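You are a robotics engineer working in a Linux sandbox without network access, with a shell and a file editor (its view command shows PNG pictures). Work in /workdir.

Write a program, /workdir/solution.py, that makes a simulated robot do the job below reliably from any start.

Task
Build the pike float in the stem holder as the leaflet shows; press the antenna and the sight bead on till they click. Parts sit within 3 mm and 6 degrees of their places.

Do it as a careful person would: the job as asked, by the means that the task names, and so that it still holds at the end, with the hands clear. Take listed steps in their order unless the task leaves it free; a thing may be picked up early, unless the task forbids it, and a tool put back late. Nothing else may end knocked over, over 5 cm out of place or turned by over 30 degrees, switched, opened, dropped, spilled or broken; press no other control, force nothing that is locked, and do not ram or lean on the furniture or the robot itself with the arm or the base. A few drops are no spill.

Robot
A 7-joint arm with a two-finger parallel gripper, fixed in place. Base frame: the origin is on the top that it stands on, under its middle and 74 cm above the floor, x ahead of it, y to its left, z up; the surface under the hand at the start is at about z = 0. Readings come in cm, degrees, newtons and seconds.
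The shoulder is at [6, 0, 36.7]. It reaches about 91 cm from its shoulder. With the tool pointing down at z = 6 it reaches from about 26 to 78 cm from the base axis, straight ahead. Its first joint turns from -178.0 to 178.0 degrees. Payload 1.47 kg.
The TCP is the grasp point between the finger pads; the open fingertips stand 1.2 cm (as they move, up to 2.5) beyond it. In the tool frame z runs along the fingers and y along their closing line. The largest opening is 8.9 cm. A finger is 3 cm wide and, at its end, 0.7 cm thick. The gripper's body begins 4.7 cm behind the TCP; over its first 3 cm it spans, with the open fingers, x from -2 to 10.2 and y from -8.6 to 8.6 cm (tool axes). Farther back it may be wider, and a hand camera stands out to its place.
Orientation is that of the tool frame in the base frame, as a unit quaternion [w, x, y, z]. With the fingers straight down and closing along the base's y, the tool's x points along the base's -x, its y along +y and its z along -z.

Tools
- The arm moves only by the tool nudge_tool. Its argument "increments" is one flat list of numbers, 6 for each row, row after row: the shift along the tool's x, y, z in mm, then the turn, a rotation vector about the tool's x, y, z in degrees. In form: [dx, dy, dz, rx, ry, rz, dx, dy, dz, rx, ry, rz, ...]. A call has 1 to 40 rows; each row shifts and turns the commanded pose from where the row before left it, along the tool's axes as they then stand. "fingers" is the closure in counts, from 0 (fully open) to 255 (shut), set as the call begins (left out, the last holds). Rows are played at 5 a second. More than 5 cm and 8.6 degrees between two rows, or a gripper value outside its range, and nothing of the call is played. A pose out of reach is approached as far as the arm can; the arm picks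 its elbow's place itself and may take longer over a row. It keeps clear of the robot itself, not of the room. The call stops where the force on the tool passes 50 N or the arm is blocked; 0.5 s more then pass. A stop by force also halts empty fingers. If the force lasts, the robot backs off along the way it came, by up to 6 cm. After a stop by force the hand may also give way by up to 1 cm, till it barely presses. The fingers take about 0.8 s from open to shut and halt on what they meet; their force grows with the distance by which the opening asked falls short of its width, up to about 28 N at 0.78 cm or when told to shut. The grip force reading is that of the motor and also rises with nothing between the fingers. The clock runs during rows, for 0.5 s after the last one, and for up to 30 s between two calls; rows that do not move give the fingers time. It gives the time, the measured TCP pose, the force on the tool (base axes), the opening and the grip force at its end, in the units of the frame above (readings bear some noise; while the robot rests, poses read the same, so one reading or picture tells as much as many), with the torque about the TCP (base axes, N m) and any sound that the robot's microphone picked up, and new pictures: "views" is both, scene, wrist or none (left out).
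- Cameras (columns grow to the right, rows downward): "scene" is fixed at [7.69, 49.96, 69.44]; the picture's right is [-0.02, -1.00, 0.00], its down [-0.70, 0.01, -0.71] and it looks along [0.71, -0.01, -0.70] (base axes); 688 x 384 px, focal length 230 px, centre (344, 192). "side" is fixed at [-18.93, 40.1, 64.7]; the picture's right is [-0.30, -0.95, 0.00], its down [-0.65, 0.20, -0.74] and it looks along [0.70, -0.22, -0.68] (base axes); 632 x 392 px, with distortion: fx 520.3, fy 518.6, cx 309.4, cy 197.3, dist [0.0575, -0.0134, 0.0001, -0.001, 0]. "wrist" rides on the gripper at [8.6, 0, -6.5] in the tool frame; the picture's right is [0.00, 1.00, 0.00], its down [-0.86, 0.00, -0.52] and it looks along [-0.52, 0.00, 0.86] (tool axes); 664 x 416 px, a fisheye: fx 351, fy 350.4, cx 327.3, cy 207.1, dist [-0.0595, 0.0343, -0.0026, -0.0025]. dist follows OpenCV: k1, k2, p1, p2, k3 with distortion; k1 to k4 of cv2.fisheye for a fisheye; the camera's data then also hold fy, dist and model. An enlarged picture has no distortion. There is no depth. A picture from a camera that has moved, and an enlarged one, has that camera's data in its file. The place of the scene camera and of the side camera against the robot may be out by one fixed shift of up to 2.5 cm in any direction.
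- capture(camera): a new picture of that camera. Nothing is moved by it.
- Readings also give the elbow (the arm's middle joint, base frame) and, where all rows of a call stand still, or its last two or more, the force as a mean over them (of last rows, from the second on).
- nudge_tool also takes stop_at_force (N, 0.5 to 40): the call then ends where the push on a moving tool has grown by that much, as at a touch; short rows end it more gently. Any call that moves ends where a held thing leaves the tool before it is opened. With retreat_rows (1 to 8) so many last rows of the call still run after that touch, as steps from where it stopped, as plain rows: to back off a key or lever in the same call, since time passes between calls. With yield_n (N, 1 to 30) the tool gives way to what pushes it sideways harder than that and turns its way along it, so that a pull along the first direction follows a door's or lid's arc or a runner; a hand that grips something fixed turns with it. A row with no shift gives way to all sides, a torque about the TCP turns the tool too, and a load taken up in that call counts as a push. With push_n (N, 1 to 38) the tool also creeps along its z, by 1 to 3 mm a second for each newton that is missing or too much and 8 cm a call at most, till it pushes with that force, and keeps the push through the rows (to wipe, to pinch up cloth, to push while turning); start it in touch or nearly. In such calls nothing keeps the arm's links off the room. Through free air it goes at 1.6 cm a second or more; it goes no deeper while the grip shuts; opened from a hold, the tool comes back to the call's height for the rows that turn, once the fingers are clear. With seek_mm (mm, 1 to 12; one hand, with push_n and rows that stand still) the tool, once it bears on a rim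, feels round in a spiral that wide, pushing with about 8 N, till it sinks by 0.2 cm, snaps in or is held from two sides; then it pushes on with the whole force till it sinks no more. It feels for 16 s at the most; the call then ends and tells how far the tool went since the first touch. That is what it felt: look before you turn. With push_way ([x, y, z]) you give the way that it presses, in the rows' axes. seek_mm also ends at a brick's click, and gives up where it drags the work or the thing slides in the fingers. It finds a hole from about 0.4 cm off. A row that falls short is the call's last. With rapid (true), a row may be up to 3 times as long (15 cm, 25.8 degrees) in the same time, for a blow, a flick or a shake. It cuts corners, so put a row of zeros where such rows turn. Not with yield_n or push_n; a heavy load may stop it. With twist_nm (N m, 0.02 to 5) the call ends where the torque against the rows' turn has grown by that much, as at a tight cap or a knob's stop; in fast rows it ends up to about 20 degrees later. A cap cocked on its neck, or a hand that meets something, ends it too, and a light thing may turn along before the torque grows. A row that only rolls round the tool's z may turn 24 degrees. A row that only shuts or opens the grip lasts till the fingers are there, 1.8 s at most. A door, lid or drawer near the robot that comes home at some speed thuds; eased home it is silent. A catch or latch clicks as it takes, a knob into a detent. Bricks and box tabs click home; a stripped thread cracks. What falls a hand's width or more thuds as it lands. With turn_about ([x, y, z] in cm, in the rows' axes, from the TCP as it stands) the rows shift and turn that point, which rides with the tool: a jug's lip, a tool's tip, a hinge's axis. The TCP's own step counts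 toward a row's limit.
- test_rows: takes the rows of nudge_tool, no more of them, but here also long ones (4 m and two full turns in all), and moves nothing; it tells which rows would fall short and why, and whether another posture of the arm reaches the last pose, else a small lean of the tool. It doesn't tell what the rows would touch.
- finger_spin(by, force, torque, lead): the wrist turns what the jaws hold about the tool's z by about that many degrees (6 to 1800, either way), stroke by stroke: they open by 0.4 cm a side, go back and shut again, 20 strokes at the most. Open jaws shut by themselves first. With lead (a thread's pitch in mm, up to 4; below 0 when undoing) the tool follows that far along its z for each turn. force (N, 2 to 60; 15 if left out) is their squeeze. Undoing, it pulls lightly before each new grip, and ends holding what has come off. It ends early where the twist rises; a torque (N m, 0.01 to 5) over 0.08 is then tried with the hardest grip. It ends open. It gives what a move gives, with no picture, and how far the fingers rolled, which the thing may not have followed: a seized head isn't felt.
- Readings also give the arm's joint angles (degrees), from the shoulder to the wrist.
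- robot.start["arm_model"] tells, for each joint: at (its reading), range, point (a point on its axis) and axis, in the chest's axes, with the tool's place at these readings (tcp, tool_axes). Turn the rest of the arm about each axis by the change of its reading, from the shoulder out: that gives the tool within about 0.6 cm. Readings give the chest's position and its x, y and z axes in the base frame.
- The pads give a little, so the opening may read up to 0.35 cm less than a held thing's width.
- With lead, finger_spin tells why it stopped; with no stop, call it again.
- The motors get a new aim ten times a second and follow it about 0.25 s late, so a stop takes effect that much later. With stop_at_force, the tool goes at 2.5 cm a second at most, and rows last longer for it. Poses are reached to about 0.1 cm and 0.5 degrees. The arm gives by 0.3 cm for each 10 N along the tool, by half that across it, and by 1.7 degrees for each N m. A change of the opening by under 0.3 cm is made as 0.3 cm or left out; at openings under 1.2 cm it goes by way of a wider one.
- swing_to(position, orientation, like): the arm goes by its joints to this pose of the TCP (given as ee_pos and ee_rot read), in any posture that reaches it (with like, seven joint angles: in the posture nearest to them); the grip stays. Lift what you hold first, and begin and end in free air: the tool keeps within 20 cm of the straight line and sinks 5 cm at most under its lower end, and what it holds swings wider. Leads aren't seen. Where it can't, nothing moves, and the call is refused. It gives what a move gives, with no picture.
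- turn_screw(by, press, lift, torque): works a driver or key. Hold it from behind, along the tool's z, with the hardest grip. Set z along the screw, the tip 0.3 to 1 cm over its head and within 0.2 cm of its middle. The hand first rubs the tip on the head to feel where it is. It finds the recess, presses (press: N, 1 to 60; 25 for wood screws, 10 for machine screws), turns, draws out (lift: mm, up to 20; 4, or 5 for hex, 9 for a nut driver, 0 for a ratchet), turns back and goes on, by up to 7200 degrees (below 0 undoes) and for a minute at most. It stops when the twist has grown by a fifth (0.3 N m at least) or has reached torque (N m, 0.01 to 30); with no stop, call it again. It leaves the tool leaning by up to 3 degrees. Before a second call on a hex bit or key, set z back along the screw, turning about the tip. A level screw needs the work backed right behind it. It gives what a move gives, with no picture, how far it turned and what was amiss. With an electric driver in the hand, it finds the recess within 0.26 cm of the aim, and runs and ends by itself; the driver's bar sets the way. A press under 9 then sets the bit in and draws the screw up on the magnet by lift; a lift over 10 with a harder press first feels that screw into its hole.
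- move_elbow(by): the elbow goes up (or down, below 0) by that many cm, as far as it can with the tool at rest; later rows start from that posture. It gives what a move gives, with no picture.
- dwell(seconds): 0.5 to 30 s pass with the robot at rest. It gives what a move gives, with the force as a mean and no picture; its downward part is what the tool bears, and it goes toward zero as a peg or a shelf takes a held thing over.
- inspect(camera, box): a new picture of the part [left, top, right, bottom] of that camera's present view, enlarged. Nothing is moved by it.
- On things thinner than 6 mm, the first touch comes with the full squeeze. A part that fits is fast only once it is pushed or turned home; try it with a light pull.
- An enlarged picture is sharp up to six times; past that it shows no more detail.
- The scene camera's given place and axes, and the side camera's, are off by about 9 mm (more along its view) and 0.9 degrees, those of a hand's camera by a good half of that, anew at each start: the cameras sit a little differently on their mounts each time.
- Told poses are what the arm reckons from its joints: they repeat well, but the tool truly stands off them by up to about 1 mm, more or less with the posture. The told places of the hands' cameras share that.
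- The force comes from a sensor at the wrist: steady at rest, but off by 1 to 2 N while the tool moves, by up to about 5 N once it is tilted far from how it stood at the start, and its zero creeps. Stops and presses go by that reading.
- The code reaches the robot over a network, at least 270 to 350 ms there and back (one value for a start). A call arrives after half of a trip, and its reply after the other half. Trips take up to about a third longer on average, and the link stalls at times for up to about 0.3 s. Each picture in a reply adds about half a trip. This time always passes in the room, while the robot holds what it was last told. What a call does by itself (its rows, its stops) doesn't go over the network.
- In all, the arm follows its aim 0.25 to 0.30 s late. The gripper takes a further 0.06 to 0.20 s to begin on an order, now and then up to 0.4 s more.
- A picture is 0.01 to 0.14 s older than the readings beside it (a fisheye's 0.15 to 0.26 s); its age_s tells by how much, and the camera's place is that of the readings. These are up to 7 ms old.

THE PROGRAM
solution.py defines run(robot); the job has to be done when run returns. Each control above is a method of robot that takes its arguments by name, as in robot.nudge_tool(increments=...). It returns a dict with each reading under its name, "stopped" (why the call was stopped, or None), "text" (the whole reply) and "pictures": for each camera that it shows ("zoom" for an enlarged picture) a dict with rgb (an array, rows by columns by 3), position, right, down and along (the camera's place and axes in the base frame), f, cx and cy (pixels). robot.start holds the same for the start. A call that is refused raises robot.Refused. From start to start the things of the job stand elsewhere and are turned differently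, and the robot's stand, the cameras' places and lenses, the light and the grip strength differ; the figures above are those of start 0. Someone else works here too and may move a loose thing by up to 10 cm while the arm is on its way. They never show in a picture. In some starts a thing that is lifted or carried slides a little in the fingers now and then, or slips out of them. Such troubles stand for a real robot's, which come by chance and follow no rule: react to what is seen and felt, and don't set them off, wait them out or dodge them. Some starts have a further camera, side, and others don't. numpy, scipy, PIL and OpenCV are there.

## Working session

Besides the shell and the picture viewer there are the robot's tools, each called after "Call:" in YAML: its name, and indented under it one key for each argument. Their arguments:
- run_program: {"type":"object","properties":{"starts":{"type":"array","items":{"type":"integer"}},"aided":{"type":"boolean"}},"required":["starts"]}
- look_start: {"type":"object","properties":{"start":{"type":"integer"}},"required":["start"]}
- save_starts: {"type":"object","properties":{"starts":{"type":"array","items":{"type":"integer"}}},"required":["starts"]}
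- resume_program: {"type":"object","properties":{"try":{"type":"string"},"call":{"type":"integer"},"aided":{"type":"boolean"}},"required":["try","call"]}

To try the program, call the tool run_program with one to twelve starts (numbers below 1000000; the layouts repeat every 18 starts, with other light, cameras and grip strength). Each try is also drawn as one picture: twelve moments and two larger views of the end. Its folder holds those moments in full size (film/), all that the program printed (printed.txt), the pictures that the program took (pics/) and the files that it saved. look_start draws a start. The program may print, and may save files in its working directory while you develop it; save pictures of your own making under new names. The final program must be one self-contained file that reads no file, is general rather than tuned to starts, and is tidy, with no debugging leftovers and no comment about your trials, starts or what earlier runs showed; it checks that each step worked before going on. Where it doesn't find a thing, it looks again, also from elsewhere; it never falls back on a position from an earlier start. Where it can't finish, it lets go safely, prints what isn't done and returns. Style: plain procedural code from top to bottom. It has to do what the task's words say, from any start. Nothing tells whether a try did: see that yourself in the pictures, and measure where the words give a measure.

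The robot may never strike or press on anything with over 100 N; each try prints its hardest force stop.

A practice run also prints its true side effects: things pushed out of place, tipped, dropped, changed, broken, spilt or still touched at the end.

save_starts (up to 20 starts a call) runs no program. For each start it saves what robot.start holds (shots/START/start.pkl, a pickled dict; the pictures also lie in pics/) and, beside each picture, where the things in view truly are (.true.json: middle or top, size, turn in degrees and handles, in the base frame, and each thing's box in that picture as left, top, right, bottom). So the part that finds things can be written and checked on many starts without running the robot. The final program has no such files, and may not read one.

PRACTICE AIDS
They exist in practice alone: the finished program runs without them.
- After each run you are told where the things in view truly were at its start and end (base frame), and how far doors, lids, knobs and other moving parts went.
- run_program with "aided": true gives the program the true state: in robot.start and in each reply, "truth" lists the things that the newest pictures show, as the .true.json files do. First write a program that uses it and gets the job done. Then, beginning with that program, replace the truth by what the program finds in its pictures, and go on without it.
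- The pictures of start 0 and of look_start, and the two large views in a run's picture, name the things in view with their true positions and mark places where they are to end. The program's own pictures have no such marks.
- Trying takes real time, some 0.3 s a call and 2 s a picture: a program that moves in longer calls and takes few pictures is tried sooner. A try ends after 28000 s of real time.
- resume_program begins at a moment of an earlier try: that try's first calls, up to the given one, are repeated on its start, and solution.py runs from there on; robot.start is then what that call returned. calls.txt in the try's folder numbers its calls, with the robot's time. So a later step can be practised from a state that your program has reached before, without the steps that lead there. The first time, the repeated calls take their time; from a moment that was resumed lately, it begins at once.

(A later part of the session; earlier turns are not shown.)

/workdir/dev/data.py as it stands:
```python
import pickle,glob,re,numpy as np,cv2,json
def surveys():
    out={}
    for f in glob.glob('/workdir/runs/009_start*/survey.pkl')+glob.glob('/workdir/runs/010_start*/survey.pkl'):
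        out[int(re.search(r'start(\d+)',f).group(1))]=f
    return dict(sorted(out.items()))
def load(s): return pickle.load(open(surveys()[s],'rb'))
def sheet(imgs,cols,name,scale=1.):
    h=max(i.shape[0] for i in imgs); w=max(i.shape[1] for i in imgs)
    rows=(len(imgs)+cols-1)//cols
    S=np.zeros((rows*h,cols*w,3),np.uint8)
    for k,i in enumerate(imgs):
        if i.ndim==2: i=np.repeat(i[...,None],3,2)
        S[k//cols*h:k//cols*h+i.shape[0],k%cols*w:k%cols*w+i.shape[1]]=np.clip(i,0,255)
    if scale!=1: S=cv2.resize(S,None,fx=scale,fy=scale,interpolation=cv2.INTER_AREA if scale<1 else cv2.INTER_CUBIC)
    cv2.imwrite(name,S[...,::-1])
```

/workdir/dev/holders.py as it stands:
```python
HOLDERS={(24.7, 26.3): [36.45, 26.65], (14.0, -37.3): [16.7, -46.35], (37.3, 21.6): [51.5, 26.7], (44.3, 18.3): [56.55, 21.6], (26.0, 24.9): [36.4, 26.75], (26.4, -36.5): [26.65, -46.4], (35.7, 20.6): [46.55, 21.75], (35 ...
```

```bash
cd /workdir/dev; cat > p1_head.py <<'EOF'
"""Builds the pike float in the stem holder, working from the wrist camera and the force sensor.

Lengths are in cm, angles in degrees, forces in N. A part's pose is its centre and its axis;
the axis is the direction that points up in the finished float.
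"""
import cv2
import numpy as np
from scipy import ndimage
from scipy.optimize import least_squares
from scipy.spatial.transform import Rotation

UP = np.array([0.0, 0.0, 1.0])
FULL_OPENING = 8.88
TRAVEL_HEIGHT = 29.0
HOLDER_TOP = 3.0
BOARD_TOP = 1.0
CELL = 0.25
MAP_CELLS = 384
LEVELS = [0.3, 1.6, 3.6, 6.0, 9.0, 13.0]

# Ranges of log(red / green), log(blue / green) and log(brightness), each relative to the bench.
COLOURS = {
    "bench": [(-0.07, 0.07), (-0.16, 0.13), (-9, 9)],
    "dark wood": [(0.06, 0.28), (-0.28, 0.15), (-9, 0.1)],
    "balsa": [(-0.03, 0.14), (-0.28, 0.02), (-9, 9)],
    "grey": [(-0.34, -0.09), (0.16, 0.55), (-9, 9)],
    "steel": [(-0.34, -0.09), (0.16, 0.55), (-0.35, 9)],
    "mirror": [(-0.055, 9), (-9, 0.1), (-9, 9)],
    "white": [(-0.34, -0.09), (0.16, 0.55), (0.05, 9)],
    "shaded white": [(-0.34, -0.055), (0.09, 0.55), (-9, 9)],
    "dark": [(-0.3, 0.08), (0.02, 0.55), (-9, -0.35)],
    "brass": [(0.0, 0.4), (-9, -0.35), (-9, 9)],
    "yellow": [(-0.22, 0.02), (-9, -0.28), (-9, 9)],
    "lime": [(-9, -0.2), (-9, -0.5), (-9, 9)],
    "orange": [(0.6, 9), (-9, 0.1), (-9, 9)],
    "red": [(0.6, 9), (0.15, 9), (-9, 9)],
}


# ---------------------------------------------------------------- the parts

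def turned_shape(profile, **facts):
    """A round shape. Its profile lists (radius, height, colour of the surface from there on)."""
    points = np.array([point[:2] for point in profile], float)
    paints = [point[2] for point in profile[:-1]]
    height = points[:, 1].max()
    slopes = np.diff(points, axis=0)
    slopes /= np.linalg.norm(slopes, axis=1)[:, None]
    creased = [slopes[i] @ slopes[i + 1] < 0.8 or paints[i] != paints[i + 1] for i in range(len(slopes) - 1)]
    return dict(profile=points - [0, height / 2], slopes=slopes, paints=paints, height=height,
                radius=points[:, 0].max(), creased=[points[0, 0] > 0, *creased, points[-1, 0] > 0], **facts)


def ring_profile(radius, height, face, side):
    return [(0.293, 0, face), (radius - 0.06, 0, None), (radius, 0.06, side), (radius, height - 0.06, None),
            (radius - 0.06, height, face), (0.293, height, None)]


# seat: the height of the part's underside in the float; grip: the height on the part where the
# fingers take it; tilts: the angles of its axis from the vertical at which it can rest.
STEM = turned_shape(
    [(0, 0, "dark"), (0.6, 0, "dark"), (0.6, 2.7, "dark"), (0.24, 2.7, "dark"), (0.24, 14.9, "dark"),
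     (0.12, 15.2, "dark"), (0, 15.2, None)],
    name="stem", colour="dark", seat=0.6, grip=12.2, tilts=[0])
STEEL_RING = turned_shape(
    ring_profile(0.735, 0.9, "steel", "mirror"),
    name="small steel ring", colour="steel", seat=3.3, grip=0.45, tilts=[0, 90], reversible=True)
BRASS_RING = turned_shape(
    ring_profile(1.05, 0.9, "brass", "brass"),
    name="large brass ring", colour="brass", seat=4.2, grip=0.45, tilts=[0, 90], reversible=True)
BELLY = turned_shape(
    [(0.4, 0, "balsa"), (0.7, 0, "balsa"), (1.24, 0.8, "balsa"), (1.69, 1.6, "balsa"), (2.05, 2.4, "balsa"),
     (2.27, 3.3, "balsa"), (2.3, 4.08, None), (2.3, 4.2, "yellow"), (2.3, 4.8, "balsa"), (0.293, 4.8, None)],
    name="balsa belly", colour="yellow", seat=5.1, grip=4.2, tilts=[0, 73, 180])
BAND = turned_shape(
    ring_profile(2.3, 0.9, "grey", None),
    name="black band", colour="grey", seat=9.9, grip=0.45, tilts=[0], reversible=True)
CROWN = turned_shape(
    [(r, z, "orange") for r, z in [(0.293, 0), (2.3, 0), (2.3, 0.53), (2.27, 1.23), (2.18, 1.69), (2.02, 2.07),
                                   (1.81, 2.38), (1.54, 2.62), (1.21, 2.81), (0.81, 2.93), (0.293, 2.98)]],
    name="orange crown", colour="orange", seat=10.8, grip=0.7, tilts=[0, 180])
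COLLAR = turned_shape(
    ring_profile(0.7, 1.0, "white", "shaded white"),
    name="white collar", colour="white", seat=13.8, grip=0.5, tilts=[0, 90], reversible=True)
ANTENNA = turned_shape(
    [(0.26, 0, "lime"), (0.6, 0, "lime"), (0.6, 2.18, None), (0.6, 2.66, "lime"), (0.6, 4.69, "lime"),
     (0.54, 4.75, "lime"), (0.245, 4.75, "lime"), (0.245, 5.45, "lime"), (0.165, 5.6, "lime"), (0, 5.6, None)],
    name="lime antenna", colour="lime", seat=14.9, grip=3.6, tilts=[0, 90], clicks=True)
BEAD = turned_shape(
    [(0.26, 0, "red")] + [(1.145 * np.cos(a), 0.87 + 1.145 * np.sin(a), "red")
                          for a in np.linspace(-np.arcsin(0.87 / 1.145), np.pi / 2, 14)],
    name="red sight bead", colour="red", seat=19.7, grip=0.87, tilts=[0, 180], clicks=True)
PARTS = [STEM, STEEL_RING, BRASS_RING, BELLY, BAND, CROWN, COLLAR, ANTENNA, BEAD]
HOLE = turned_shape([(0.635, 0, None), (0.635, 0.01, None)], name="holder")

now = {}      # the latest readings
arm = {}      # the arm's joint axes
camera = {}   # the wrist camera's lens, its mount and the bench's colour in its pictures
world = {}    # the holder's place, the survey pictures, the obstacles and the parts' poses


# ---------------------------------------------------------------- geometry

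def unit(vectors):
    return vectors / (np.linalg.norm(vectors, axis=-1, keepdims=True) + 1e-12)


def turn(degrees):
    """The rotation matrix of a rotation vector."""
    return Rotation.from_rotvec(np.radians(degrees)).as_matrix()


def heading(degrees):
    angle = np.radians(degrees)
    return np.stack([np.cos(angle), np.sin(angle), np.zeros_like(angle)], -1)


def bearing(vector):
    return np.degrees(np.arctan2(vector[1], vector[0]))


def wrapped(degrees):
    return (degrees + 180) % 360 - 180


def at_height(point, height):
    return np.array([point[0], point[1], height])


def tool_axes(yaw, pitch=0.0):
    """Fingers down and the camera looking towards yaw; pitch swings the fingers that way."""
    return turn([0, 0, yaw]) @ turn([0, -pitch, 0]) @ np.diag([-1.0, 1.0, -1.0])


def square_grid(half, count):
    x, y = np.meshgrid(*[np.linspace(-half, half, count)] * 2, indexing="ij")
    return np.stack([x, y, np.zeros_like(x)], -1)


def rest_height(part, axis):
    """How high the part's centre is above what it rests on."""
    radius, height = part["profile"].T
    return np.max(radius * np.hypot(axis[0], axis[1]) - height * axis[2])


EOF
cat > p2_move.py <<'EOF'
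# ---------------------------------------------------------------- moving

def note(reply):
    w, x, y, z = reply["ee_rot"]
    now.update(position=np.array(reply["ee_pos"]), axes=Rotation.from_quat([x, y, z, w]).as_matrix(),
               opening=reply["opening"], force=np.array(reply["ft_force"]), text=reply["text"])
    return not reply.get("stopped")


def learn_arm(start):
    model, chest = start["arm_model"], np.array(start["chest position"])
    arm.update(angles=np.array(model["at"]), limits=np.array(model["range"]), axes=unit(np.array(model["axis"])),
               points=np.array(model["point"]) + chest, tcp=np.array(model["tcp"]) + chest,
               tool=Rotation.from_matrix(np.array(model["tool_axes"]).T).as_matrix())
    arm["base"] = at_height(arm["points"][0], 0)


def forward(joints):
    """The tool's position and axes, and the joints' points and axes, at these joint angles."""
    rotation, shift, points, axes = np.eye(3), np.zeros(3), [], []
    for point, axis, swivel in zip(arm["points"], arm["axes"], turn(arm["axes"] * (joints - arm["angles"])[:, None])):
        points.append(rotation @ point + shift)
        axes.append(rotation @ axis)
        rotation = rotation @ swivel
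        shift = points[-1] - rotation @ point
    return rotation @ arm["tcp"] + shift, rotation @ arm["tool"], np.array(points), np.array(axes)


def posture(position, axes):
    """Joint angles that reach the pose with the elbow up, or None."""
    joints = np.array([bearing(position - arm["base"]), 10, 0, 100, 0, 70, 0])
    roll = forward(joints)[1].T @ axes
    joints[6] = bearing([roll[0, 0] + roll[1, 1], roll[1, 0] - roll[0, 1]])
    free = [0, 1, 3, 4, 5, 6]
    for _ in range(40):
        tcp, tool, points, joint_axes = forward(joints)
        error = np.r_[position - tcp, 30 * Rotation.from_matrix(axes @ tool.T).as_rotvec()]
        if np.linalg.norm(error) < 0.02:
            joints[6] = wrapped(joints[6])
            return joints if (abs(joints - arm["limits"].mean(1)) < np.ptp(arm["limits"], axis=1) / 2 - 5).all() else None
        jacobian = np.c_[np.cross(joint_axes, tcp - points), 30 * joint_axes].T[:, free]
        step = np.linalg.solve(jacobian.T @ jacobian + np.eye(6), jacobian.T @ error)
        joints[free] += np.degrees(step) * min(1, 0.4 / abs(step).max())
    return None


def swing(robot, position, axes):
    """Travels through free air to a pose. Tells whether it got there."""
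    joints = posture(position, axes)
    if joints is None:
        return False
    x, y, z, w = Rotation.from_matrix(axes).as_quat().tolist()
    try:
        return note(robot.swing_to(position=position.tolist(), orientation=[w, x, y, z], like=joints.tolist()))
    except robot.Refused:
        return False


def nudge(robot, shift, axes=None, step=4.0, **options):
    """Moves along a straight line, turning to the given axes. Tells whether it ran unstopped."""
    spin = np.zeros(3) if axes is None else Rotation.from_matrix(now["axes"].T @ axes).as_rotvec(degrees=True)
    count = int(np.clip(np.ceil(max(np.linalg.norm(shift) / step, np.linalg.norm(spin) / 6)), 1, 40))
    rows = [np.r_[10 * shift @ now["axes"] @ turn(spin * i / count), spin] / count for i in range(count)]
    return note(robot.nudge_tool(increments=np.ravel(rows).tolist(), **options))


def bring(robot, point, target, tolerance=0.04):
    """Brings a point that rides with the tool to a target, correcting what the joints leave over."""
    for _ in range(5):
        miss = target - now["position"] - now["axes"] @ point
        if np.hypot(miss[0], miss[1]) < tolerance and abs(miss[2]) < 0.2 or not nudge(robot, miss):
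            return


def rise(robot):
    if now["position"][2] < TRAVEL_HEIGHT - 1:
        nudge(robot, UP * (TRAVEL_HEIGHT - now["position"][2]))


def closure(width):
    return int(np.clip(round(255 * (1 - width / FULL_OPENING)), 0, 255))


def set_fingers(robot, width):
    nudge(robot, np.zeros(3), fingers=closure(width))


def fingertip(width):
    """How far the fingertips stand beyond the TCP at this opening."""
    return np.interp(width, [0, 1.6, 3.3, 4.7, 6.8, FULL_OPENING], [2.46, 2.56, 2.52, 2.38, 1.96, 1.26])


EOF
cat > p3_see.py <<'EOF'
# ---------------------------------------------------------------- pictures

def learn_camera(start):
    lens = dict(start["pictures"]["wrist"])
    lens["position"] = (lens["position"] - now["position"]) @ now["axes"]
    for axis in ("right", "down", "along"):
        lens[axis] = lens[axis] @ now["axes"]
    camera.update(lens=lens, mount=np.zeros(6), bench=None)


def eye(view):
    return view["position"] + view["tool"] @ camera["mount"][:3]


def project(view, points):
    axes = np.array([view["right"], view["down"], view["along"]]) @ turn(view["tool"] @ camera["mount"][3:]).T
    x, y, z = np.moveaxis((points - eye(view)) @ axes.T, -1, 0)
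    if view.get("model") == "fisheye":
        radius = np.hypot(x, y) + 1e-9
        angle = np.minimum(np.arctan2(radius, z), 1.4)
        scale = angle * np.polyval([*view["dist"][::-1], 1], angle ** 2) / radius
    else:
        scale = 1 / np.maximum(z, 1e-3)
    return np.stack([view["f"] * x * scale + view["cx"], view.get("fy", view["f"]) * y * scale + view["cy"]], -1)


def sample(view, image, points):
    """The image's values at a two-dimensional array of points; NaN where they are out of view."""
    pixels = project(view, points).astype(np.float32)
    return cv2.remap(image, pixels, None, cv2.INTER_LINEAR, borderValue=(np.nan,) * 4)


def pixel_size(view, point):
    return np.linalg.norm(point - eye(view)) / view["f"]


def blurred(image, sigma):
    return cv2.GaussianBlur(image.astype(np.float32), (0, 0), sigma)


def likeness(view, colour):
    """For each pixel, from 0 to 1, how well it has the named colour."""
    low, high = np.array(COLOURS[colour], np.float32).T
    margin = np.minimum(view["tint"] - low, high - view["tint"]) / np.float32([0.04, 0.08, 0.2])
    return np.clip(margin.min(2) + 0.5, 0, 1)


def develop(view, tool):
    """Adds a smoothed picture and its colours relative to the bench, which shadows hardly alter."""
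    wide = view.get("model") == "fisheye"
    view.update(tool=tool, smooth=blurred(view["rgb"], 0.8 if wide else 1.5))
    red, green, blue = np.moveaxis(np.log(view["smooth"] + 6), 2, 0)
    tint = view["tint"] = np.dstack([red - green, blue - green, green])
    if camera["bench"] is None:
        wooden = (abs(tint[..., 0] - 0.27) < 0.2) & (abs(tint[..., 1] + 0.42) < 0.26)
        camera["bench"] = np.median(tint[wooden][:, :2], axis=0)
    tint[..., :2] -= camera["bench"]
    bench, box = likeness(view, "bench") + 1e-3, (61, 61) if wide else (301, 301)
    tint[..., 2] -= cv2.blur(green * bench, box) / cv2.blur(bench, box)
    if wide:
        rows, columns = np.indices(green.shape) / np.array(green.shape)[:, None, None]
        tint[(rows > 0.63) & (abs(columns - 0.5) > 0.15)] = np.nan  # the open fingers stand here
    return view


def capture(robot):
    return develop(robot.capture(camera="wrist")["pictures"]["wrist"], now["axes"])


def zoom(robot, point, reach):
    """An enlarged picture of what lies within reach of a point."""
    lens, local = dict(camera["lens"], tool=np.eye(3)), (point - now["position"]) @ now["axes"]
    size = np.array(lens["rgb"].shape[1::-1])
    half = int(np.clip(reach / pixel_size(lens, local), 56, size[1] // 2 - 1))
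    middle = np.clip(project(lens, local), half, size - half).astype(int)
    box = np.r_[middle - half, middle + half].tolist()
    return develop(robot.inspect(camera="wrist", box=box)["pictures"]["zoom"], now["axes"])


# ---------------------------------------------------------------- fitting shapes to pictures

def facing_frame(axis, sight):
    """Axes for a round shape: towards the camera, sideways and along the shape."""
    out = unit(sight - axis * (sight @ axis) + 1e-6 * np.roll(axis, 1))
    return np.array([out, np.cross(axis, out), axis])


def outline(shape, axis, sight):
    """Points, from the shape's centre, on the edges that a camera at sight sees, and their normals."""
    frame, profile, slopes = facing_frame(axis, sight), shape["profile"], shape["slopes"]
    far, _, high = frame @ sight
    spacing = max(shape["radius"], shape["height"] / 4) / 9
    points, tangents = [], []
    for i, (radius, height) in enumerate(profile):
        circle = heading(np.linspace(0, 360, int(np.clip(6 * radius / spacing, 16, 48)), endpoint=False))
        beside = slopes[max(i - 1, 0):i + 1, :, None]
        seen = beside[:, 1] * (far * circle[:, 0] - radius) > beside[:, 0] * (high - height)
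        circle = circle[seen.any(0) & (shape["creased"][i] | ~seen.all(0)) | (shape is HOLE)]
        points.append(radius * circle + height * UP)
        tangents.append(np.cross(UP, circle))
    grazing = (profile[:-1, 0] + slopes[:, 0] * (high - profile[:-1, 1]) / (slopes[:, 1] + 1e-9)) / far
    for i in np.flatnonzero(abs(grazing) < 1):
        count = int(np.ceil(np.linalg.norm(profile[i + 1] - profile[i]) / spacing))
        line = np.linspace(profile[i], profile[i + 1], 2 * count + 1)[1::2]
        for side in heading(np.degrees(np.arccos(grazing[i])) * np.array([-1, 1])):
            points.append(line @ [side, UP])
            tangents.append(np.tile(slopes[i] @ [side, UP], (count, 1)))
    points, tangents = np.concatenate(points) @ frame, np.concatenate(tangents) @ frame
    return points, unit(np.cross(points - sight, tangents))


def surfaces(shape, axis, sight):
    """For each colour of the shape, points on it that face a camera at sight."""
    frame, circle, painted = facing_frame(axis, sight), heading(np.arange(0.0, 360, 24)), {}
    for i, paint in enumerate(shape["paints"]):
        start, end = shape["profile"][i:i + 2]
        normals = (circle * shape["slopes"][i, 1] - UP * shape["slopes"][i, 0]) @ frame
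        for radius, height in np.linspace(start, end, 2 * int(np.linalg.norm(end - start)) + 3)[1::2] if paint else []:
            points = (circle * radius + UP * height) @ frame
            painted.setdefault(paint, []).extend(points[np.sum(unit(sight - points) * normals, 1) > 0.22])
    return {paint: np.array(points) for paint, points in painted.items() if points}


def nearest_edges(view, points, normals, window):
    """How far along each normal the picture has an edge, and how clear that edge is (0 to 1)."""
    pixel = pixel_size(view, points.mean(0))
    offsets = pixel * np.arange(-int(2.5 * window / pixel) - 3, int(2.5 * window / pixel) + 4)
    lines = sample(view, view["smooth"], points[:, None] + normals[:, None] * offsets[:, None])
    slope = np.nan_to_num(np.linalg.norm(np.gradient(lines, axis=1), axis=2))
    best = np.argmax((slope * np.exp(-0.5 * (offsets / window) ** 2))[:, 1:-1], axis=1) + 1
    before, peak, after = (slope[np.arange(len(best)), best + i] for i in (-1, 0, 1))
    fraction = np.clip((before - after) / (2 * (before - 2 * peak + after) - 1e-9), -1, 1)
    return offsets[best] + pixel * fraction, peak / (peak + 2.5)


def refine(shape, views, centre, axis, reach, play):
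    """Pulls a pose onto the pictures' edges; play is how far it may shift (x, y, z) and lean.

    Returns the pose and the share of the outline that the pictures bear out.
    """
    first_centre, first_axis = centre, axis
    looseness = np.r_[play[:3], np.radians([play[3]] * 3)]
    finest = max(0.025, 0.8 * pixel_size(views[0], centre))
    for window in np.r_[np.geomspace(max(reach, finest), finest, 10), finest, finest]:
        rows = [np.diag(2 * window / looseness)]
        gaps = [rows[0] @ np.r_[first_centre - centre, np.cross(axis, first_axis)]]
        support = []
        for view in views:
            points, normals = outline(shape, axis, eye(view) - centre)
            gap, clear = nearest_edges(view, centre + points, normals, window)
            weight = clear / np.sqrt(1 + (gap / window) ** 2)
            rows.append(np.c_[normals, np.cross(points, normals)] * weight[:, None])
            gaps.append(gap * weight)
            support.append(np.mean(weight > 0.4))
        step = np.linalg.lstsq(np.vstack(rows), np.concatenate(gaps), rcond=None)[0]
        centre, axis = centre + step[:3], turn(np.degrees(step[3:])) @ axis
    return centre, axis, np.mean(support)


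def cue_maps(shape, view, sigma):
    """Pictures of where the view has edges and where it has each of the shape's colours."""
    logarithm = np.log(blurred(view["rgb"], max(sigma, 1)) + 10)
    edges = max(sigma, 1) * np.linalg.norm(np.concatenate(np.gradient(logarithm, axis=(0, 1)), 2), axis=2)
    maps = {paint: blurred(likeness(view, paint), sigma) for paint in set(shape["paints"]) - {None}}
    return edges / (edges + 0.12), maps


def rate(shape, view, cues, centres, axis):
    """For each of the centres, how much edge lies on the outline and how well the colours agree."""
    def mean(image, points):
        return np.nan_to_num(sample(view, image, centres[:, None] + points)).mean(1)

    sight = eye(view) - centres.mean(0)
    colours = [mean(cues[1][paint], points) for paint, points in surfaces(shape, axis, sight).items()]
    return mean(cues[0], outline(shape, axis, sight)[0]), np.mean(colours or [np.ones(len(centres))], axis=0)


def match(shape, views, poses, offsets, play):
    """The best fit of a shape near any of the poses: its centre, its axis and a score from 0 to 1."""
    offsets = offsets.reshape(-1, 3)
    step = np.linalg.norm(offsets[1] - offsets[0])
    cues = [cue_maps(shape, view, 0.4 * step / pixel_size(view, poses[0][0])) for view in views]
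    trials = []
    for centre, axis in poses:
        edges, colours = np.mean([rate(shape, *seen, centre + offsets, axis) for seen in zip(views, cues)], axis=0)
        merit = edges * (colours + 0.3)
        trials.append((merit.max(), centre + offsets[merit.argmax()], axis))
    fits = []
    cues = [cue_maps(shape, view, 0.5) for view in views]
    for _, centre, axis in sorted(trials, key=lambda trial: -trial[0])[:4]:
        leaning = play if abs(axis[2]) > 0.99 else [*play[:3], max(play[3], 10)]
        centre, axis, support = refine(shape, views, centre, axis, step, leaning)
        colours = np.mean([rate(shape, *seen, centre[None], axis)[1] for seen in zip(views, cues)])
        fits.append((centre, axis, support * colours))
    return max(fits, key=lambda fit: fit[2])


def match_resting(part, views, spot):
    """Fits a part near a spot in each of the ways in which it can rest on the bench or on something flat."""
    axes = []
    for tilt in part["tilts"]:
        yaws = [0] if tilt in (0, 180) else range(0, 180 if part.get("reversible") else 360, 20)
        axes += [np.sin(np.radians(tilt)) * heading(yaw) + np.cos(np.radians(tilt)) * UP for yaw in yaws]
    poses = [(at_height(spot, floor + rest_height(part, axis)), axis) for axis in axes for floor in (0, BOARD_TOP)]
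    offsets = square_grid(3.2, 19) if part is BELLY else square_grid(1.4, 15)
    return match(part, views, poses, offsets, [1, 1, 0.5, 0.3])


EOF
cat > p4_survey.py <<'EOF'
# ---------------------------------------------------------------- surveying the bench

def around(image, inner, outer):
    """The mean of a map over the ring between two radii around each cell."""
    cells = int(outer / CELL) + 1
    distance = np.linalg.norm(square_grid(cells * CELL, 2 * cells + 1), axis=2)
    kernel = ((distance >= inner) & (distance <= outer)).astype(np.float32)
    return cv2.filter2D(np.nan_to_num(image), -1, kernel / kernel.sum())


def peaks(score, grid, least):
    """The places of a map's distinct peaks, the highest first."""
    found = (score == ndimage.maximum_filter(score, int(4 / CELL))) & (score > max(least, 0.4 * score.max()))
    return grid[found][np.argsort(-score[found])]


def bench_grid(middle):
    return at_height(middle, 0) + square_grid(CELL * (MAP_CELLS - 1) / 2, MAP_CELLS)


def holder_spots(view):
    """Places that look like a small dark-wood block with a hole in it and grey tabs beside it."""
    grid = bench_grid(eye(view) + 25 * unit(at_height(view["along"], 0))) + UP * HOLDER_TOP
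    wood, grey = (sample(view, likeness(view, colour), grid) for colour in ("dark wood", "grey"))
    light = sample(view, view["tint"][..., 2], grid)
    block = np.maximum(around(wood, 1.2, 2.7) - around(wood, 4.8, 6.0), 0)
    tabs = np.clip(around(grey, 3.3, 5.2) / 0.08, 0, 1) * (around(grey, 5.5, 7.0) < 0.3)
    hole = np.clip(around(light, 1.0, 2.0) - around(light, 0, 0.45), 0, 0.6) / 0.6
    return peaks(blurred(block * tabs * hole, 1), grid, 0.3)


def calibrate(views, spot):
    """Finds the holder's hole and the camera's true mount from pictures of the hole taken from all sides."""
    sightings = []
    for view in views:
        centre, _, score = match(HOLE, [view], [(spot, UP)], square_grid(2.0, 33), [1, 1, 0.001, 0.01])
        if score > 0.6:
            sightings.append((view, project(view, centre)))

    def misses(unknowns):
        camera["mount"], hole = unknowns[:6], at_height(unknowns[6:], HOLDER_TOP)
        gaps = [(project(view, hole) - pixel) * pixel_size(view, hole) / 0.02 for view, pixel in sightings]
        return np.concatenate(gaps + [unknowns[:6] / 0.45])

    solution = least_squares(misses, np.r_[np.zeros(6), spot[:2]], loss="cauchy", f_scale=3).x
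    if np.sum(abs(misses(solution)[:-6]) < 5) < 14:
        camera["mount"] = np.zeros(6)
        return None
    return at_height(solution[6:], HOLDER_TOP)


def carve(view):
    """Clears from the obstacle map all the space through which the view sees the bench."""
    bench = likeness(view, "bench")
    low = np.maximum(bench, likeness(view, "dark wood"))
    for solid, level in zip(world["solid"], LEVELS):
        solid &= ~(sample(view, low if level > HOLDER_TOP else bench, world["grid"] + UP * level) > 0.7)


def part_spots(part):
    """Places where the survey pictures show a blob of the part's colour and size with wood around it."""
    radius, heights = part["radius"], [0.75 * part["height"]]
    if part is STEM:
        radius, heights = 0.25, [6, 9, 12, 15]
    elif part is ANTENNA:
        heights = [2, 4.5, 5.5]
    elif part is BELLY:
        radius, heights = 3.4, [2.5]
    total = count = 0
    for view in world["views"]:
        colour = likeness(view, part["colour"])
        wood = np.maximum(likeness(view, "bench"), likeness(view, "dark wood"))
        if part is BELLY:
            blobs = np.nan_to_num(np.maximum(likeness(view, "brass"), likeness(view, "lime")))
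            colour = 10 * colour * (1 - ndimage.maximum_filter(ndimage.minimum_filter(blobs, 5), 15))
        for height in heights:
            plan, plain = (sample(view, image, world["grid"] + UP * height) for image in (colour, wood))
            blob = around(plan, 0.3 * (0.5 < radius < 3), radius) - around(plan, radius + 0.3, radius + 0.8)
            total += np.clip(blob, 0, 1) * around(plain, radius + 0.6, radius + 1.6) ** 2
            count += np.isfinite(plan)
    off_holder = np.linalg.norm(world["grid"] - at_height(world["holder"], 0), axis=2) > 3.2
    return peaks(blurred(total / (count + len(heights)), 1) * off_holder, world["grid"], 0.04)


def map_bench(views):
    """Builds the obstacle map from survey pictures and notes where the loose parts seem to be."""
    world.update(views=views, grid=bench_grid(world["holder"]),
                 solid=np.ones((len(LEVELS), MAP_CELLS, MAP_CELLS), bool), spots={}, poses={})
    for view in views:
        carve(view)
    for part in PARTS[world["built"]:]:
        spots = world["spots"][part["name"]] = part_spots(part)[:4]
        if len(spots):
            seeing = [view for view in views if np.isfinite(sample(view, view["tint"], spots[None, :1])).all()]
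            nearest = sorted(seeing, key=lambda view: pixel_size(view, spots[0]))[:4]
            if nearest:
                world["poses"][part["name"]] = match_resting(part, nearest, spots[0])[:2]


EOF
cat > off.py <<'EOF'
from data import *
exec(''.join(open(f'/workdir/dev/{f}.py').read() for f in ('p1_head','p2_move','p3_see','p4_survey')))
import time
np.set_printoptions(suppress=True,linewidth=200,precision=2)
from holders import HOLDERS
NAMES=dict(zip([p['name'] for p in PARTS],['float stem']+[p['name'] for p in PARTS[1:]]))
def closes(s):
    out,T,H=pickle.load(open(glob.glob(f'/workdir/runs/011_start{s}/close.pkl')[0],'rb'))
    camera.update(mount=np.zeros(6),bench=None)
    for tag,v,P in out: develop(v,v['tool'])
    return out,T,H
def draw(part,v,c,a,im=None):
    im=v['rgb'].copy() if im is None else im; P,n=outline(part,a,eye(v)-c)
    for u in project(v,c+P): cv2.circle(im,tuple(int(x*16) for x in u),16,(0,255,255),-1,cv2.LINE_AA,4)
    return im
EOF
cat > t9.py <<'EOF'
from off import *
for s in (19,21,22,30,32,27):
    out,T,H=closes(s); t0=time.time()
    print(s,'first',[(holder_spots(v)[:,:2]-H).tolist().__repr__()[:0]+str(holder_spots(v)[:,:2]-H).replace('\n','') for tag,v,_ in out if tag=='first'],end=' ')
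    h=calibrate([v for tag,v,_ in out if tag=='hole'],at_height(H,3)+[.5,.3,0]); print(h,camera['mount'],round(time.time()-t0,1),end=' ')
    world.update(holder=h,built=0); t0=time.time()
    map_bench([v for tag,v,_ in out if tag=='survey']); print(round(time.time()-t0,1))
    for p in PARTS:
        t=T[NAMES[p['name']]]; c=np.array(t['centre']); sp=world['spots'][p['name']]
        print('   ',p['name'][-6:],np.linalg.norm(sp[:,:2]-c[:2],axis=1),end=' ')
        if p['name'] in world['poses']: cc,a=world['poses'][p['name']]; print('S %.1f %d'%(np.linalg.norm(cc-c),np.degrees(np.arccos(a[2]))-t['tilt']),end=' ')
        vs=[v for tag,v,_ in out if tag==t['name']]; t0=time.time()
        cc,a,sc=match_resting(p,vs,c+[.5,-.4,0]); print('Z %.1f %d sc %.2f'%(np.linalg.norm(cc-c),np.degrees(np.arccos(a[2]))-t['tilt'],sc),end=';')
    print()
EOF
python t9.py
```

```text
19 first ['[[-0.35  0.5 ] [-3.1   9.25]]', '[[-0.28  0.38] [-3.03  9.38]]'] [ 16.68 -46.44   3.  ] [ 0.36 -0.13 -0.78 -0.09 -0.09  0.15] 1.0 14.4
    stem [0.24 8.49] S 0.4 0 Z 0.1 0 sc 0.69;    l ring [ 0.12 13.36 21.4  33.4 ] S 0.4 0 Z 0.1 0 sc 0.92;    s ring [ 0.05 39.78 45.97] S 0.3 0 Z 0.0 0 sc 0.97;     belly [0.88] S 0.3 0 Z 0.1 0 sc 0.94;    k band [0.13] S 0.1 0 Z 0.1 0 sc 0.96;     crown [0.29] S 0.1 0 Z 0.1 0 sc 0.98;    collar [ 0.24 18.25 36.42 25.12] S 0.9 87 Z 0.4 84 sc 0.25;    ntenna [0.1] S 0.2 0 Z 0.1 0 sc 0.93;    t bead [0.38] S 0.3 0 Z 0.1 0 sc 0.78;
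21 first ['[]', '[]'] [56.25 21.64  3.  ] [ 0.06  0.41  0.27 -0.48  0.27  0.2 ] 1.0 14.3
    stem [0.18 4.45 4.  ] S 0.3 0 Z 0.2 0 sc 0.74;    l ring [20.05  0.26  6.8  14.18] S 21.0 99 Z 0.3 0 sc 0.90;    s ring [ 0.33 38.6  44.85] S 0.4 0 Z 0.3 0 sc 0.97;     belly [14.4] S 13.3 -103 Z 0.3 0 sc 0.72;    k band [0.6] S 0.3 0 Z 0.3 0 sc 0.95;     crown [0.56] S 0.3 0 Z 0.3 0 sc 0.94;    collar [ 0.45 20.24 18.81] S 0.4 79 Z 0.3 0 sc 0.99;    ntenna [0.18] S 0.4 0 Z 0.3 0 sc 0.92;    t bead [0.43] S 0.3 0 Z 0.3 0 sc 0.76;
22 first ['[[-0.49  0.59]]', '[]'] [36.46 26.64  3.  ] [ 0.17 -0.14  0.73  0.18 -0.16  0.74] 1.0 14.3
    stem [ 0.15 38.45  6.69] S 0.3 0 Z 0.1 0 sc 0.63;    l ring [ 0.16 11.86 37.67 19.88] S 0.3 0 Z 0.1 0 sc 0.87;    s ring [ 0.17 26.41 32.4 ] S 0.3 0 Z 0.1 0 sc 0.92;     belly [3.19] S 0.1 0 Z 0.1 0 sc 0.92;    k band [0.23] S 0.2 0 Z 0.1 0 sc 0.94;     crown [0.59] S 0.3 0 Z 0.1 0 sc 0.99;    collar [ 0.18 17.93 25.63] S 0.1 0 Z 0.1 0 sc 0.95;    ntenna [0.05] S 0.2 0 Z 0.1 0 sc 0.94;    t bead [0.49] S 0.3 0 Z 0.1 0 sc 0.77;
30 first ['[[-0.52  0.48]]', '[]'] [ 51.83 -13.93   3.  ] [-0.18 -0.13 -0.33  0.11 -0.19  0.55] 1.0 14.0
    stem [ 0.32 11.12  6.97 11.04] S 0.5 0 Z 0.1 0 sc 0.73;    l ring [26.96  0.17 17.53 19.36] S 27.8 84 Z 0.1 0 sc 0.93;    s ring [ 0.14 39.28 45.56] S 0.3 0 Z 0.2 0 sc 0.98;     belly [1.62] S 0.1 0 Z 0.1 0 sc 0.93;    k band [0.19] S 0.3 0 Z 0.2 0 sc 0.91;     crown [0.31] S 0.2 0 Z 0.1 0 sc 0.97;    collar [0.2] S 0.1 92 Z 0.1 0 sc 1.00;    ntenna [0.1] S 0.2 0 Z 0.1 0 sc 0.94;    t bead [0.3] S 0.2 0 Z 0.1 0 sc 0.55;
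32 first ['[[0.31 0.08]]', '[[ 0.08 -0.27]]'] [46.61 26.64  3.  ] [ 0.2   0.32  0.34  0.23 -0.03  0.13] 1.0 14.2
    stem [ 0.29  4.65  5.44 32.14] S 0.9 0 Z 0.1 0 sc 0.74;    l ring [28.48  0.04  5.25  9.94] S 28.8 70 Z 0.1 0 sc 0.94;    s ring [ 0.19 27.63 32.13] S 0.2 0 Z 0.1 0 sc 0.98;     belly [0.43] S 0.3 0 Z 0.2 0 sc 1.00;    k band [18.23 11.76 37.75 18.08] S 17.6 0 Z 0.6 0 sc 0.05;     crown [0.62] S 0.2 0 Z 0.1 0 sc 0.96;    collar [0.27] S 0.5 96 Z 0.1 0 sc 1.00;    ntenna [0.18] S 0.2 0 Z 0.1 0 sc 0.95;    t bead [0.24] S 0.3 0 Z 0.2 0 sc 0.75;
27 first ['[]', '[]'] [56.55 26.58  3.  ] [ 0.11 -0.26  0.35 -0.35 -0.24  0.13] 1.0 13.9
    stem [ 0.18  6.94 11.85] S 0.7 0 Z 0.1 0 sc 0.72;    l ring [6.45 0.2  9.42 6.24] S 7.1 96 Z 0.1 0 sc 0.99;    s ring [ 0.09 35.08 41.08] S 0.3 0 Z 0.1 0 sc 0.93;     belly [1.3] S 0.2 0 Z 0.1 0 sc 0.99;    k band [0.09] S 0.1 0 Z 0.1 0 sc 0.96;     crown [0.77] S 0.4 0 Z 0.2 0 sc 0.97;    collar [ 0.26  6.   14.46] S 0.3 105 Z 0.2 0 sc 1.00;    ntenna [0.18] S 0.2 0 Z 0.1 0 sc 0.91;    t bead [0.46] S 0.4 0 Z 0.1 0 sc 0.77;
```

```bash
cd /workdir/dev; cat > t10.py <<'EOF'
from off import *
out,T,H=closes(21)
h=calibrate([v for tag,v,_ in out if tag=='hole'],at_height(H,3))
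ims=[]
for tag,v,_ in out:
    if tag=='first': ims.append(v['rgb'])
for tag,v,_ in [o for o in out if o[0]=='survey'][:7]:
    colour=likeness(v,'yellow'); blobs = np.nan_to_num(np.maximum(likeness(v, "brass"), likeness(v, "lime")))
    keep=(1 - ndimage.maximum_filter(ndimage.minimum_filter(blobs, 5), 15))
    im=v['rgb']*(.4+.6*keep[...,None]); im[...,2]+=np.nan_to_num(colour*keep)*255; ims.append(im)
sheet(ims,3,'a.png')
EOF
python t10.py
```

```text
(no output)
```

View /workdir/dev/a.png

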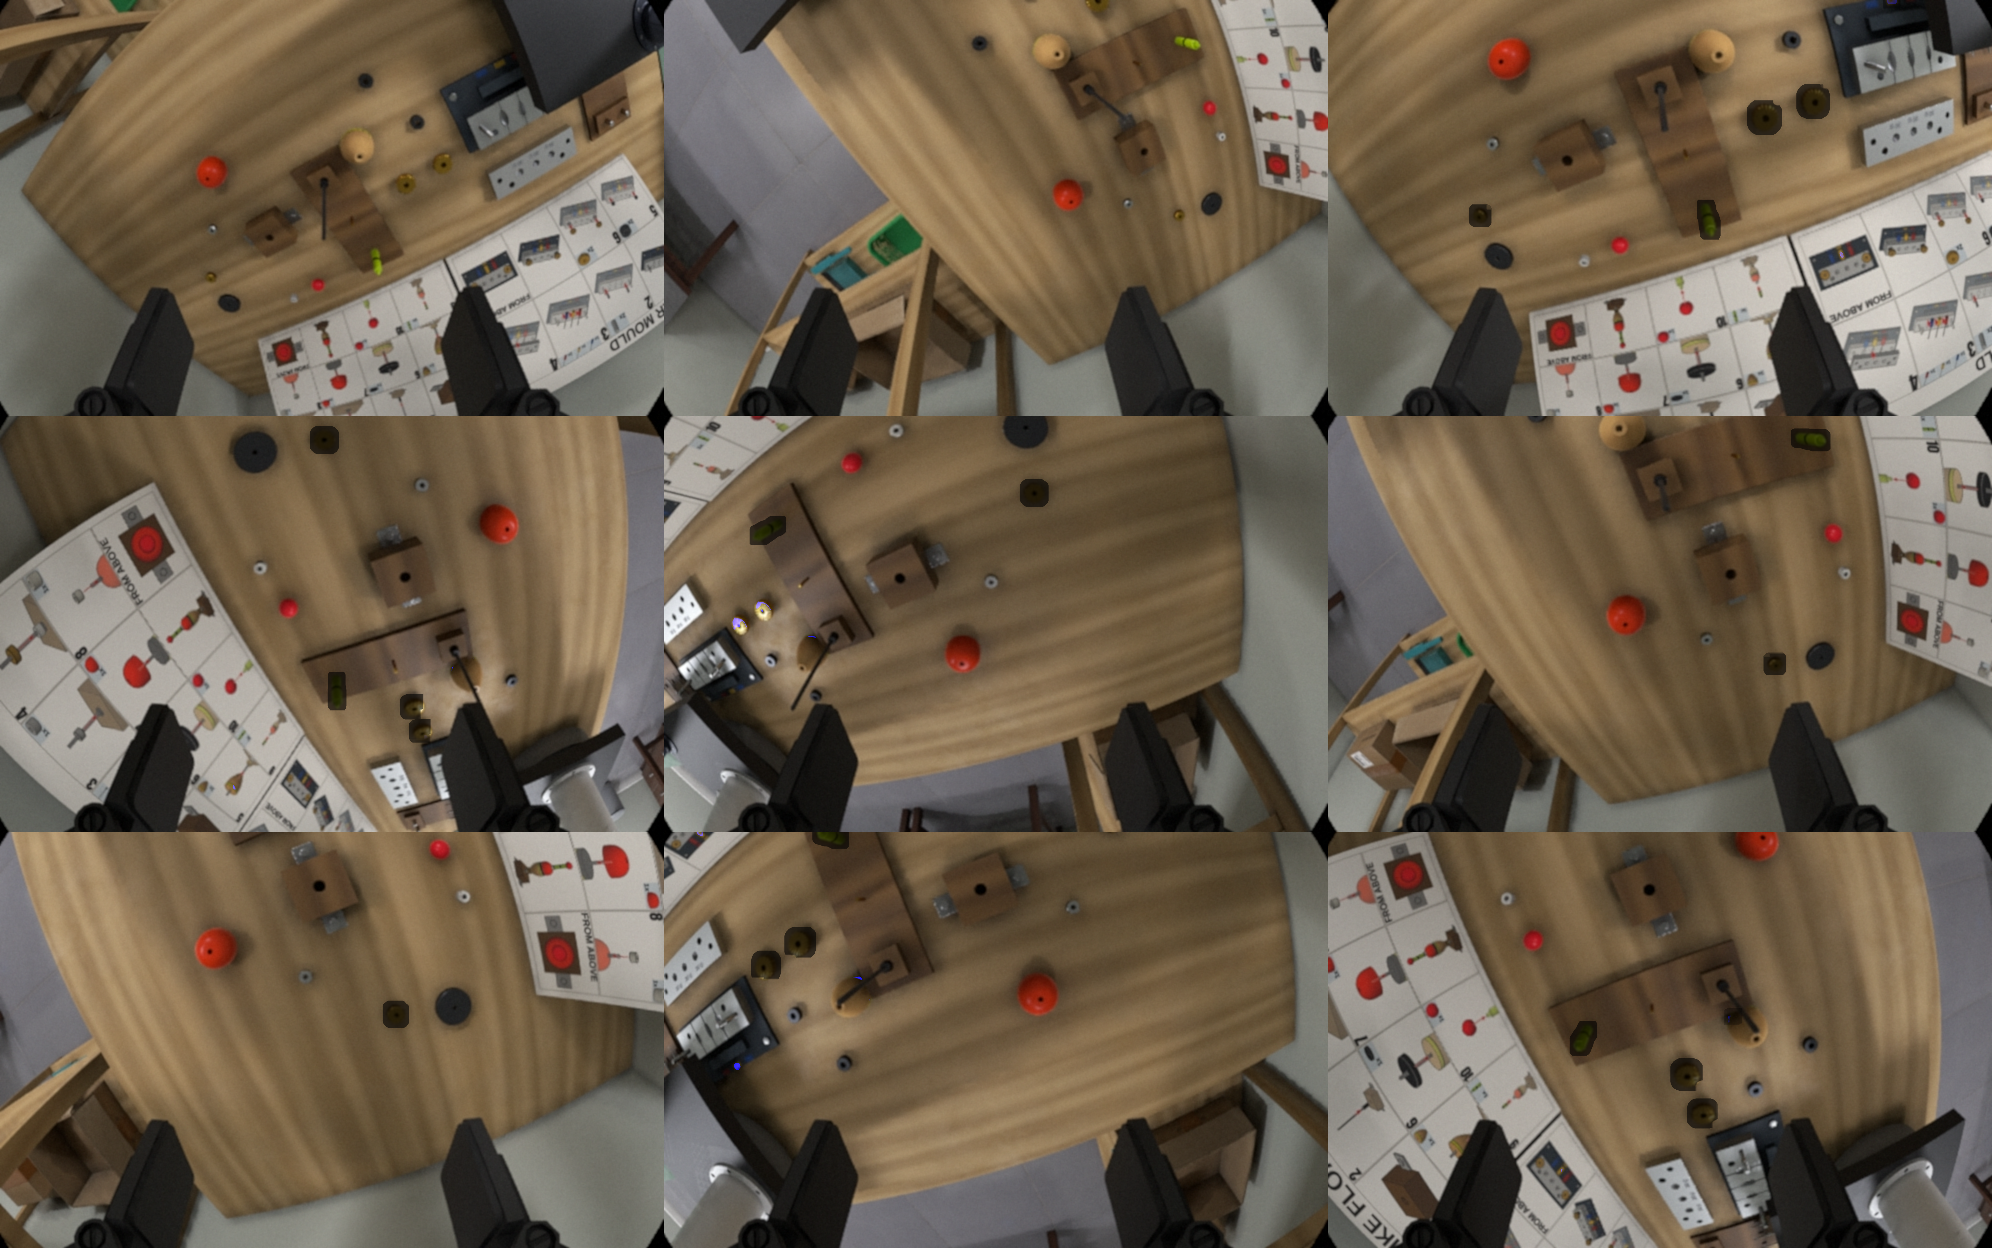

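```bash
cd /workdir/dev; python - <<'EOF'
s=open('p4_survey.py').read()
old=s[s.index('def holder_spots'):s.index('def calibrate')]
new='''def holder_spot(views):
    """The place that looks most like a small dark-wood block with a hole in it and grey tabs beside it."""
    grid = bench_grid(np.mean([eye(view) + 25 * view["along"] for view in views], axis=0)) + UP * HOLDER_TOP
    total = count = 0
    for view in views:
        cues = np.dstack([likeness(view, "dark wood"), likeness(view, "grey"), view["tint"][..., 2]])
        wood, grey, light = np.moveaxis(sample(view, cues, grid), 2, 0)
        block = np.maximum(around(wood, 1.2, 2.7) - around(wood, 4.8, 6.0), 0) * (around(grey, 5.5, 7.0) < 0.3)
        hole = np.clip(around(light, 1.0, 2.0) - around(light, 0, 0.45), 0, 1)
        total += ndimage.maximum_filter(block * hole * np.clip(around(grey, 3.3, 5.2) / 0.1, 0.4, 1), 5)
        count += np.isfinite(wood)
    return peaks(blurred(total / (count + 0.5), 2), grid, 0.06)[:1]


'''
s=s.replace(old,new)
old=s[s.index('def part_spots'):s.index('def map_bench')]
new='''def part_spots(part):
    """Places where the survey pictures show a blob of the part's colour and size with wood around it."""
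    radius, heights = part["radius"], [0.75 * part["height"]]
    if part is STEM:
        radius, heights = 0.25, [6, 9, 12, 15]
    elif part is ANTENNA:
        heights = [2, 4.5, 5.5]
    total = count = 0
    for view in world["views"]:
        wood = np.maximum(likeness(view, "bench"), likeness(view, "dark wood"))
        cues = np.dstack([np.max([likeness(view, colour) for colour in part["colours"]], axis=0), wood])
        for height in heights:
            colour, plain = np.moveaxis(sample(view, cues, world["grid"] + UP * height), 2, 0)
            blob = around(colour, 0.3 * (radius > 0.65), radius) - around(colour, radius + 0.3, radius + 0.8)
            total += np.maximum(blob, 0) * around(plain, radius + 0.6, radius + 1.6) ** 2
            count += np.isfinite(colour)
    off_holder = np.linalg.norm(world["grid"] - at_height(world["holder"], 0), axis=2) > 3.2
    return peaks(blurred(total / (count + len(heights)), 1) * off_holder, world["grid"], 0.04)


'''
s=s.replace(old,new)
s=s.replace("    return grid[found][np.argsort(-score[found])]","    DBG[:]=np.sort(score[found])[::-1]\n    return grid[found][np.argsort(-score[found])]")
open('p4_survey.py','w').write(s)
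s=open('p1_head.py').read()
import re
s=re.sub(r'colour="(\w+)"',r'colours=["\1"]',s).replace('colours=["yellow"]','colours=["balsa", "yellow"]')
s=s.replace('"balsa": [(-0.03, 0.14), (-0.28, 0.02), (-9, 9)]','"balsa": [(0.0, 0.11), (-0.3, -0.04), (-0.35, 9)]')
open('p1_head.py','w').write(s)
s=open('p3_see.py').read()
s=s.replace('''    x, y, z = np.moveaxis((points - eye(view)) @ axes.T, -1, 0)''','''    x, y, z = np.tensordot(axes, points - eye(view), (1, -1))''')
open('p3_see.py','w').write(s)
EOF
echo "DBG=[]" >> off.py
cat >> off.py <<'EOF'
def old(s):
    v,T,H=load(s); H=np.array(HOLDERS[tuple(T['float stem']['centre'][:2])])
    camera.update(mount=np.zeros(6),bench=None)
    vs=[develop(pic,R) for pic,p,R,_ in v]
    return vs,T,H
def dist(sp,c): return ' '.join('%.0f:%.2f'%(d,x) for d,x in zip(np.linalg.norm(sp[:3,:2]-c[:2],axis=1),DBG))
EOF
cat > t9.py <<'EOF'
from off import *
import sys
for s in list(range(18))[int(sys.argv[1])::2]+[19,21,22,30,32,27][int(sys.argv[1])::2]:
    if s<18:
        vs,T,H=old(s); first,sv=vs[:1],vs[1:]; holes=sv
    else:
        out,T,H=closes(s); first,sv,holes=([v for tag,v,_ in out if tag==k] for k in('first','survey','hole'))
    sp=holder_spot(first); print(s,'H',dist(sp,H),np.array(DBG[1:2]),end=' '); sp=holder_spot(sv); print(dist(sp,H),np.array(DBG[1:2]),end=' ')
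    h=calibrate(holes,sp[0]); 
    if h is None: print('NOCAL',end=' '); h=sp[0]
    world.update(holder=h,built=0,views=sv,grid=bench_grid(h))
    for p in PARTS:
        c=np.array(T[NAMES[p['name']]]['centre']); sp=part_spots(p); d=np.linalg.norm(sp[:,:2]-c[:2],axis=1)
        if len(d)==0 or d[0]>1.5 or DBG[0]<.15 or (len(d)>1 and DBG[1]>.75*DBG[0]) or p is BELLY: print('|',p['name'][:11],dist(sp,c),end=' ')
    print()
EOF
python t9.py 0 > o0.txt & python t9.py 1 > o1.txt; wait; sort -n o0.txt o1.txt
```

```text
0 H 0:0.60 [] 0:0.65 [] | small steel 23:0.56 15:0.46 0:0.44 | balsa belly 0:0.34 41:0.17 41:0.16 
1 H 1:0.27 [] 0:0.43 [] | small steel 0:0.48 13:0.45 21:0.29 | balsa belly 0:0.21 27:0.18 41:0.17 | white colla 18:0.23 0:0.19 25:0.15 
2 H 1:0.21 [0.1] 0:0.61 [] | small steel 12:0.62 0:0.44 13:0.43 | large brass 0:0.54 35:0.47 41:0.38 | balsa belly 0:0.41 38:0.18 15:0.18 
3 H 0:0.20 [0.1] 0:0.69 [] | small steel 20:0.63 0:0.55 7:0.48 | large brass 0:0.61 38:0.46 45:0.37 | balsa belly 1:0.24 39:0.20 19:0.19 
4 H 1:0.54 [] 0:0.64 [] | small steel 0:0.55 38:0.54 12:0.42 | balsa belly 2:0.20 48:0.17 72:0.15 | white colla 0:0.46 26:0.39 18:0.35 
5 H 1:0.21 [0.11] 0:0.51 [] | stem 1:0.15 | balsa belly 0:0.30 20:0.18 18:0.18 | white colla 54:0.42 32:0.39 24:0.35 
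6 H 1:0.40 [] 0:0.62 [] | small steel 16:0.56 0:0.51 23:0.43 | balsa belly 0:0.43 18:0.18 24:0.17 
7 H 0:0.32 [] 0:0.65 [] | stem 0:0.13 10:0.05 | small steel 22:0.53 0:0.49 10:0.44 | balsa belly 1:0.36 29:0.19 21:0.16 
8 H 0:0.59 [] 0:0.73 [] | small steel 25:0.58 12:0.47 10:0.42 | large brass 0:0.55 31:0.43 36:0.32 | balsa belly 1:0.27 19:0.16 17:0.16 
9 H 1:0.17 [0.1] 0:0.57 [] | small steel 6:0.53 0:0.52 10:0.46 | large brass 0:0.53 35:0.43 41:0.34 | balsa belly 0:0.38 29:0.20 34:0.19 
10 H 0:0.54 [] 0:0.65 [] | small steel 4:0.62 0:0.51 17:0.44 | balsa belly 0:0.40 22:0.19 32:0.17 
11 H 1:0.52 [] 0:0.54 [] | small steel 18:0.56 14:0.44 0:0.38 | balsa belly 0:0.31 16:0.20 8:0.17 
12 H 0:0.26 [] 0:0.40 [] | stem 0:0.11 6:0.05 8:0.05 | small steel 27:0.54 17:0.43 0:0.42 | balsa belly 0:0.41 
13 H 1:0.30 [] 0:0.39 [] | small steel 16:0.60 22:0.47 30:0.45 | balsa belly 1:0.27 20:0.16 33:0.15 
14 H 0:0.32 [] 0:0.66 [] | small steel 28:0.53 0:0.51 10:0.43 | balsa belly 0:0.38 10:0.18 15:0.18 | black band 20:0.22 10:0.17 38:0.13 
15 H 1:0.54 [] 0:0.59 [] | small steel 10:0.62 0:0.57 20:0.48 | large brass 0:0.59 30:0.45 36:0.35 | balsa belly 1:0.32 49:0.18 52:0.17 
16 H 0:0.24 [0.11] 0:0.75 [] | small steel 31:0.49 0:0.47 15:0.46 | balsa belly 0:0.47 20:0.19 
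17 H 1:0.56 [] 0:0.42 [] | small steel 30:0.58 0:0.50 11:0.43 | balsa belly 0:0.51 
19 H 0:0.34 [0.18] 0:0.46 [] | small steel 0:0.46 13:0.41 21:0.29 | balsa belly 0:0.37 | white colla 0:0.18 18:0.15 36:0.12 
21 H 0:0.19 [0.1] 0:0.44 [] | stem 0:0.13 4:0.06 4:0.06 | small steel 20:0.59 0:0.57 7:0.41 | balsa belly 0:0.28 41:0.16 19:0.13 
22 H 1:0.53 [] 0:0.57 [] | small steel 0:0.52 12:0.40 38:0.39 | balsa belly 2:0.17 37:0.13 51:0.11 | white colla 0:0.34 18:0.31 26:0.16 
27 H 0:0.18 [0.11] 0:0.49 [] | stem 0:0.11 7:0.05 12:0.04 | small steel 6:0.58 0:0.53 9:0.41 | balsa belly 0:0.44 
30 H 1:0.26 [0.12] 0:0.44 [] | stem 0:0.10 11:0.04 7:0.04 | small steel 27:0.57 0:0.48 18:0.40 | balsa belly 0:0.37 34:0.16 33:0.15 
32 H 0:0.37 [] 0:0.53 [] | stem 0:0.12 5:0.08 5:0.07 | small steel 28:0.60 0:0.52 5:0.40 | balsa belly 0:0.42 | black band 18:0.17 12:0.17 38:0.14 
```

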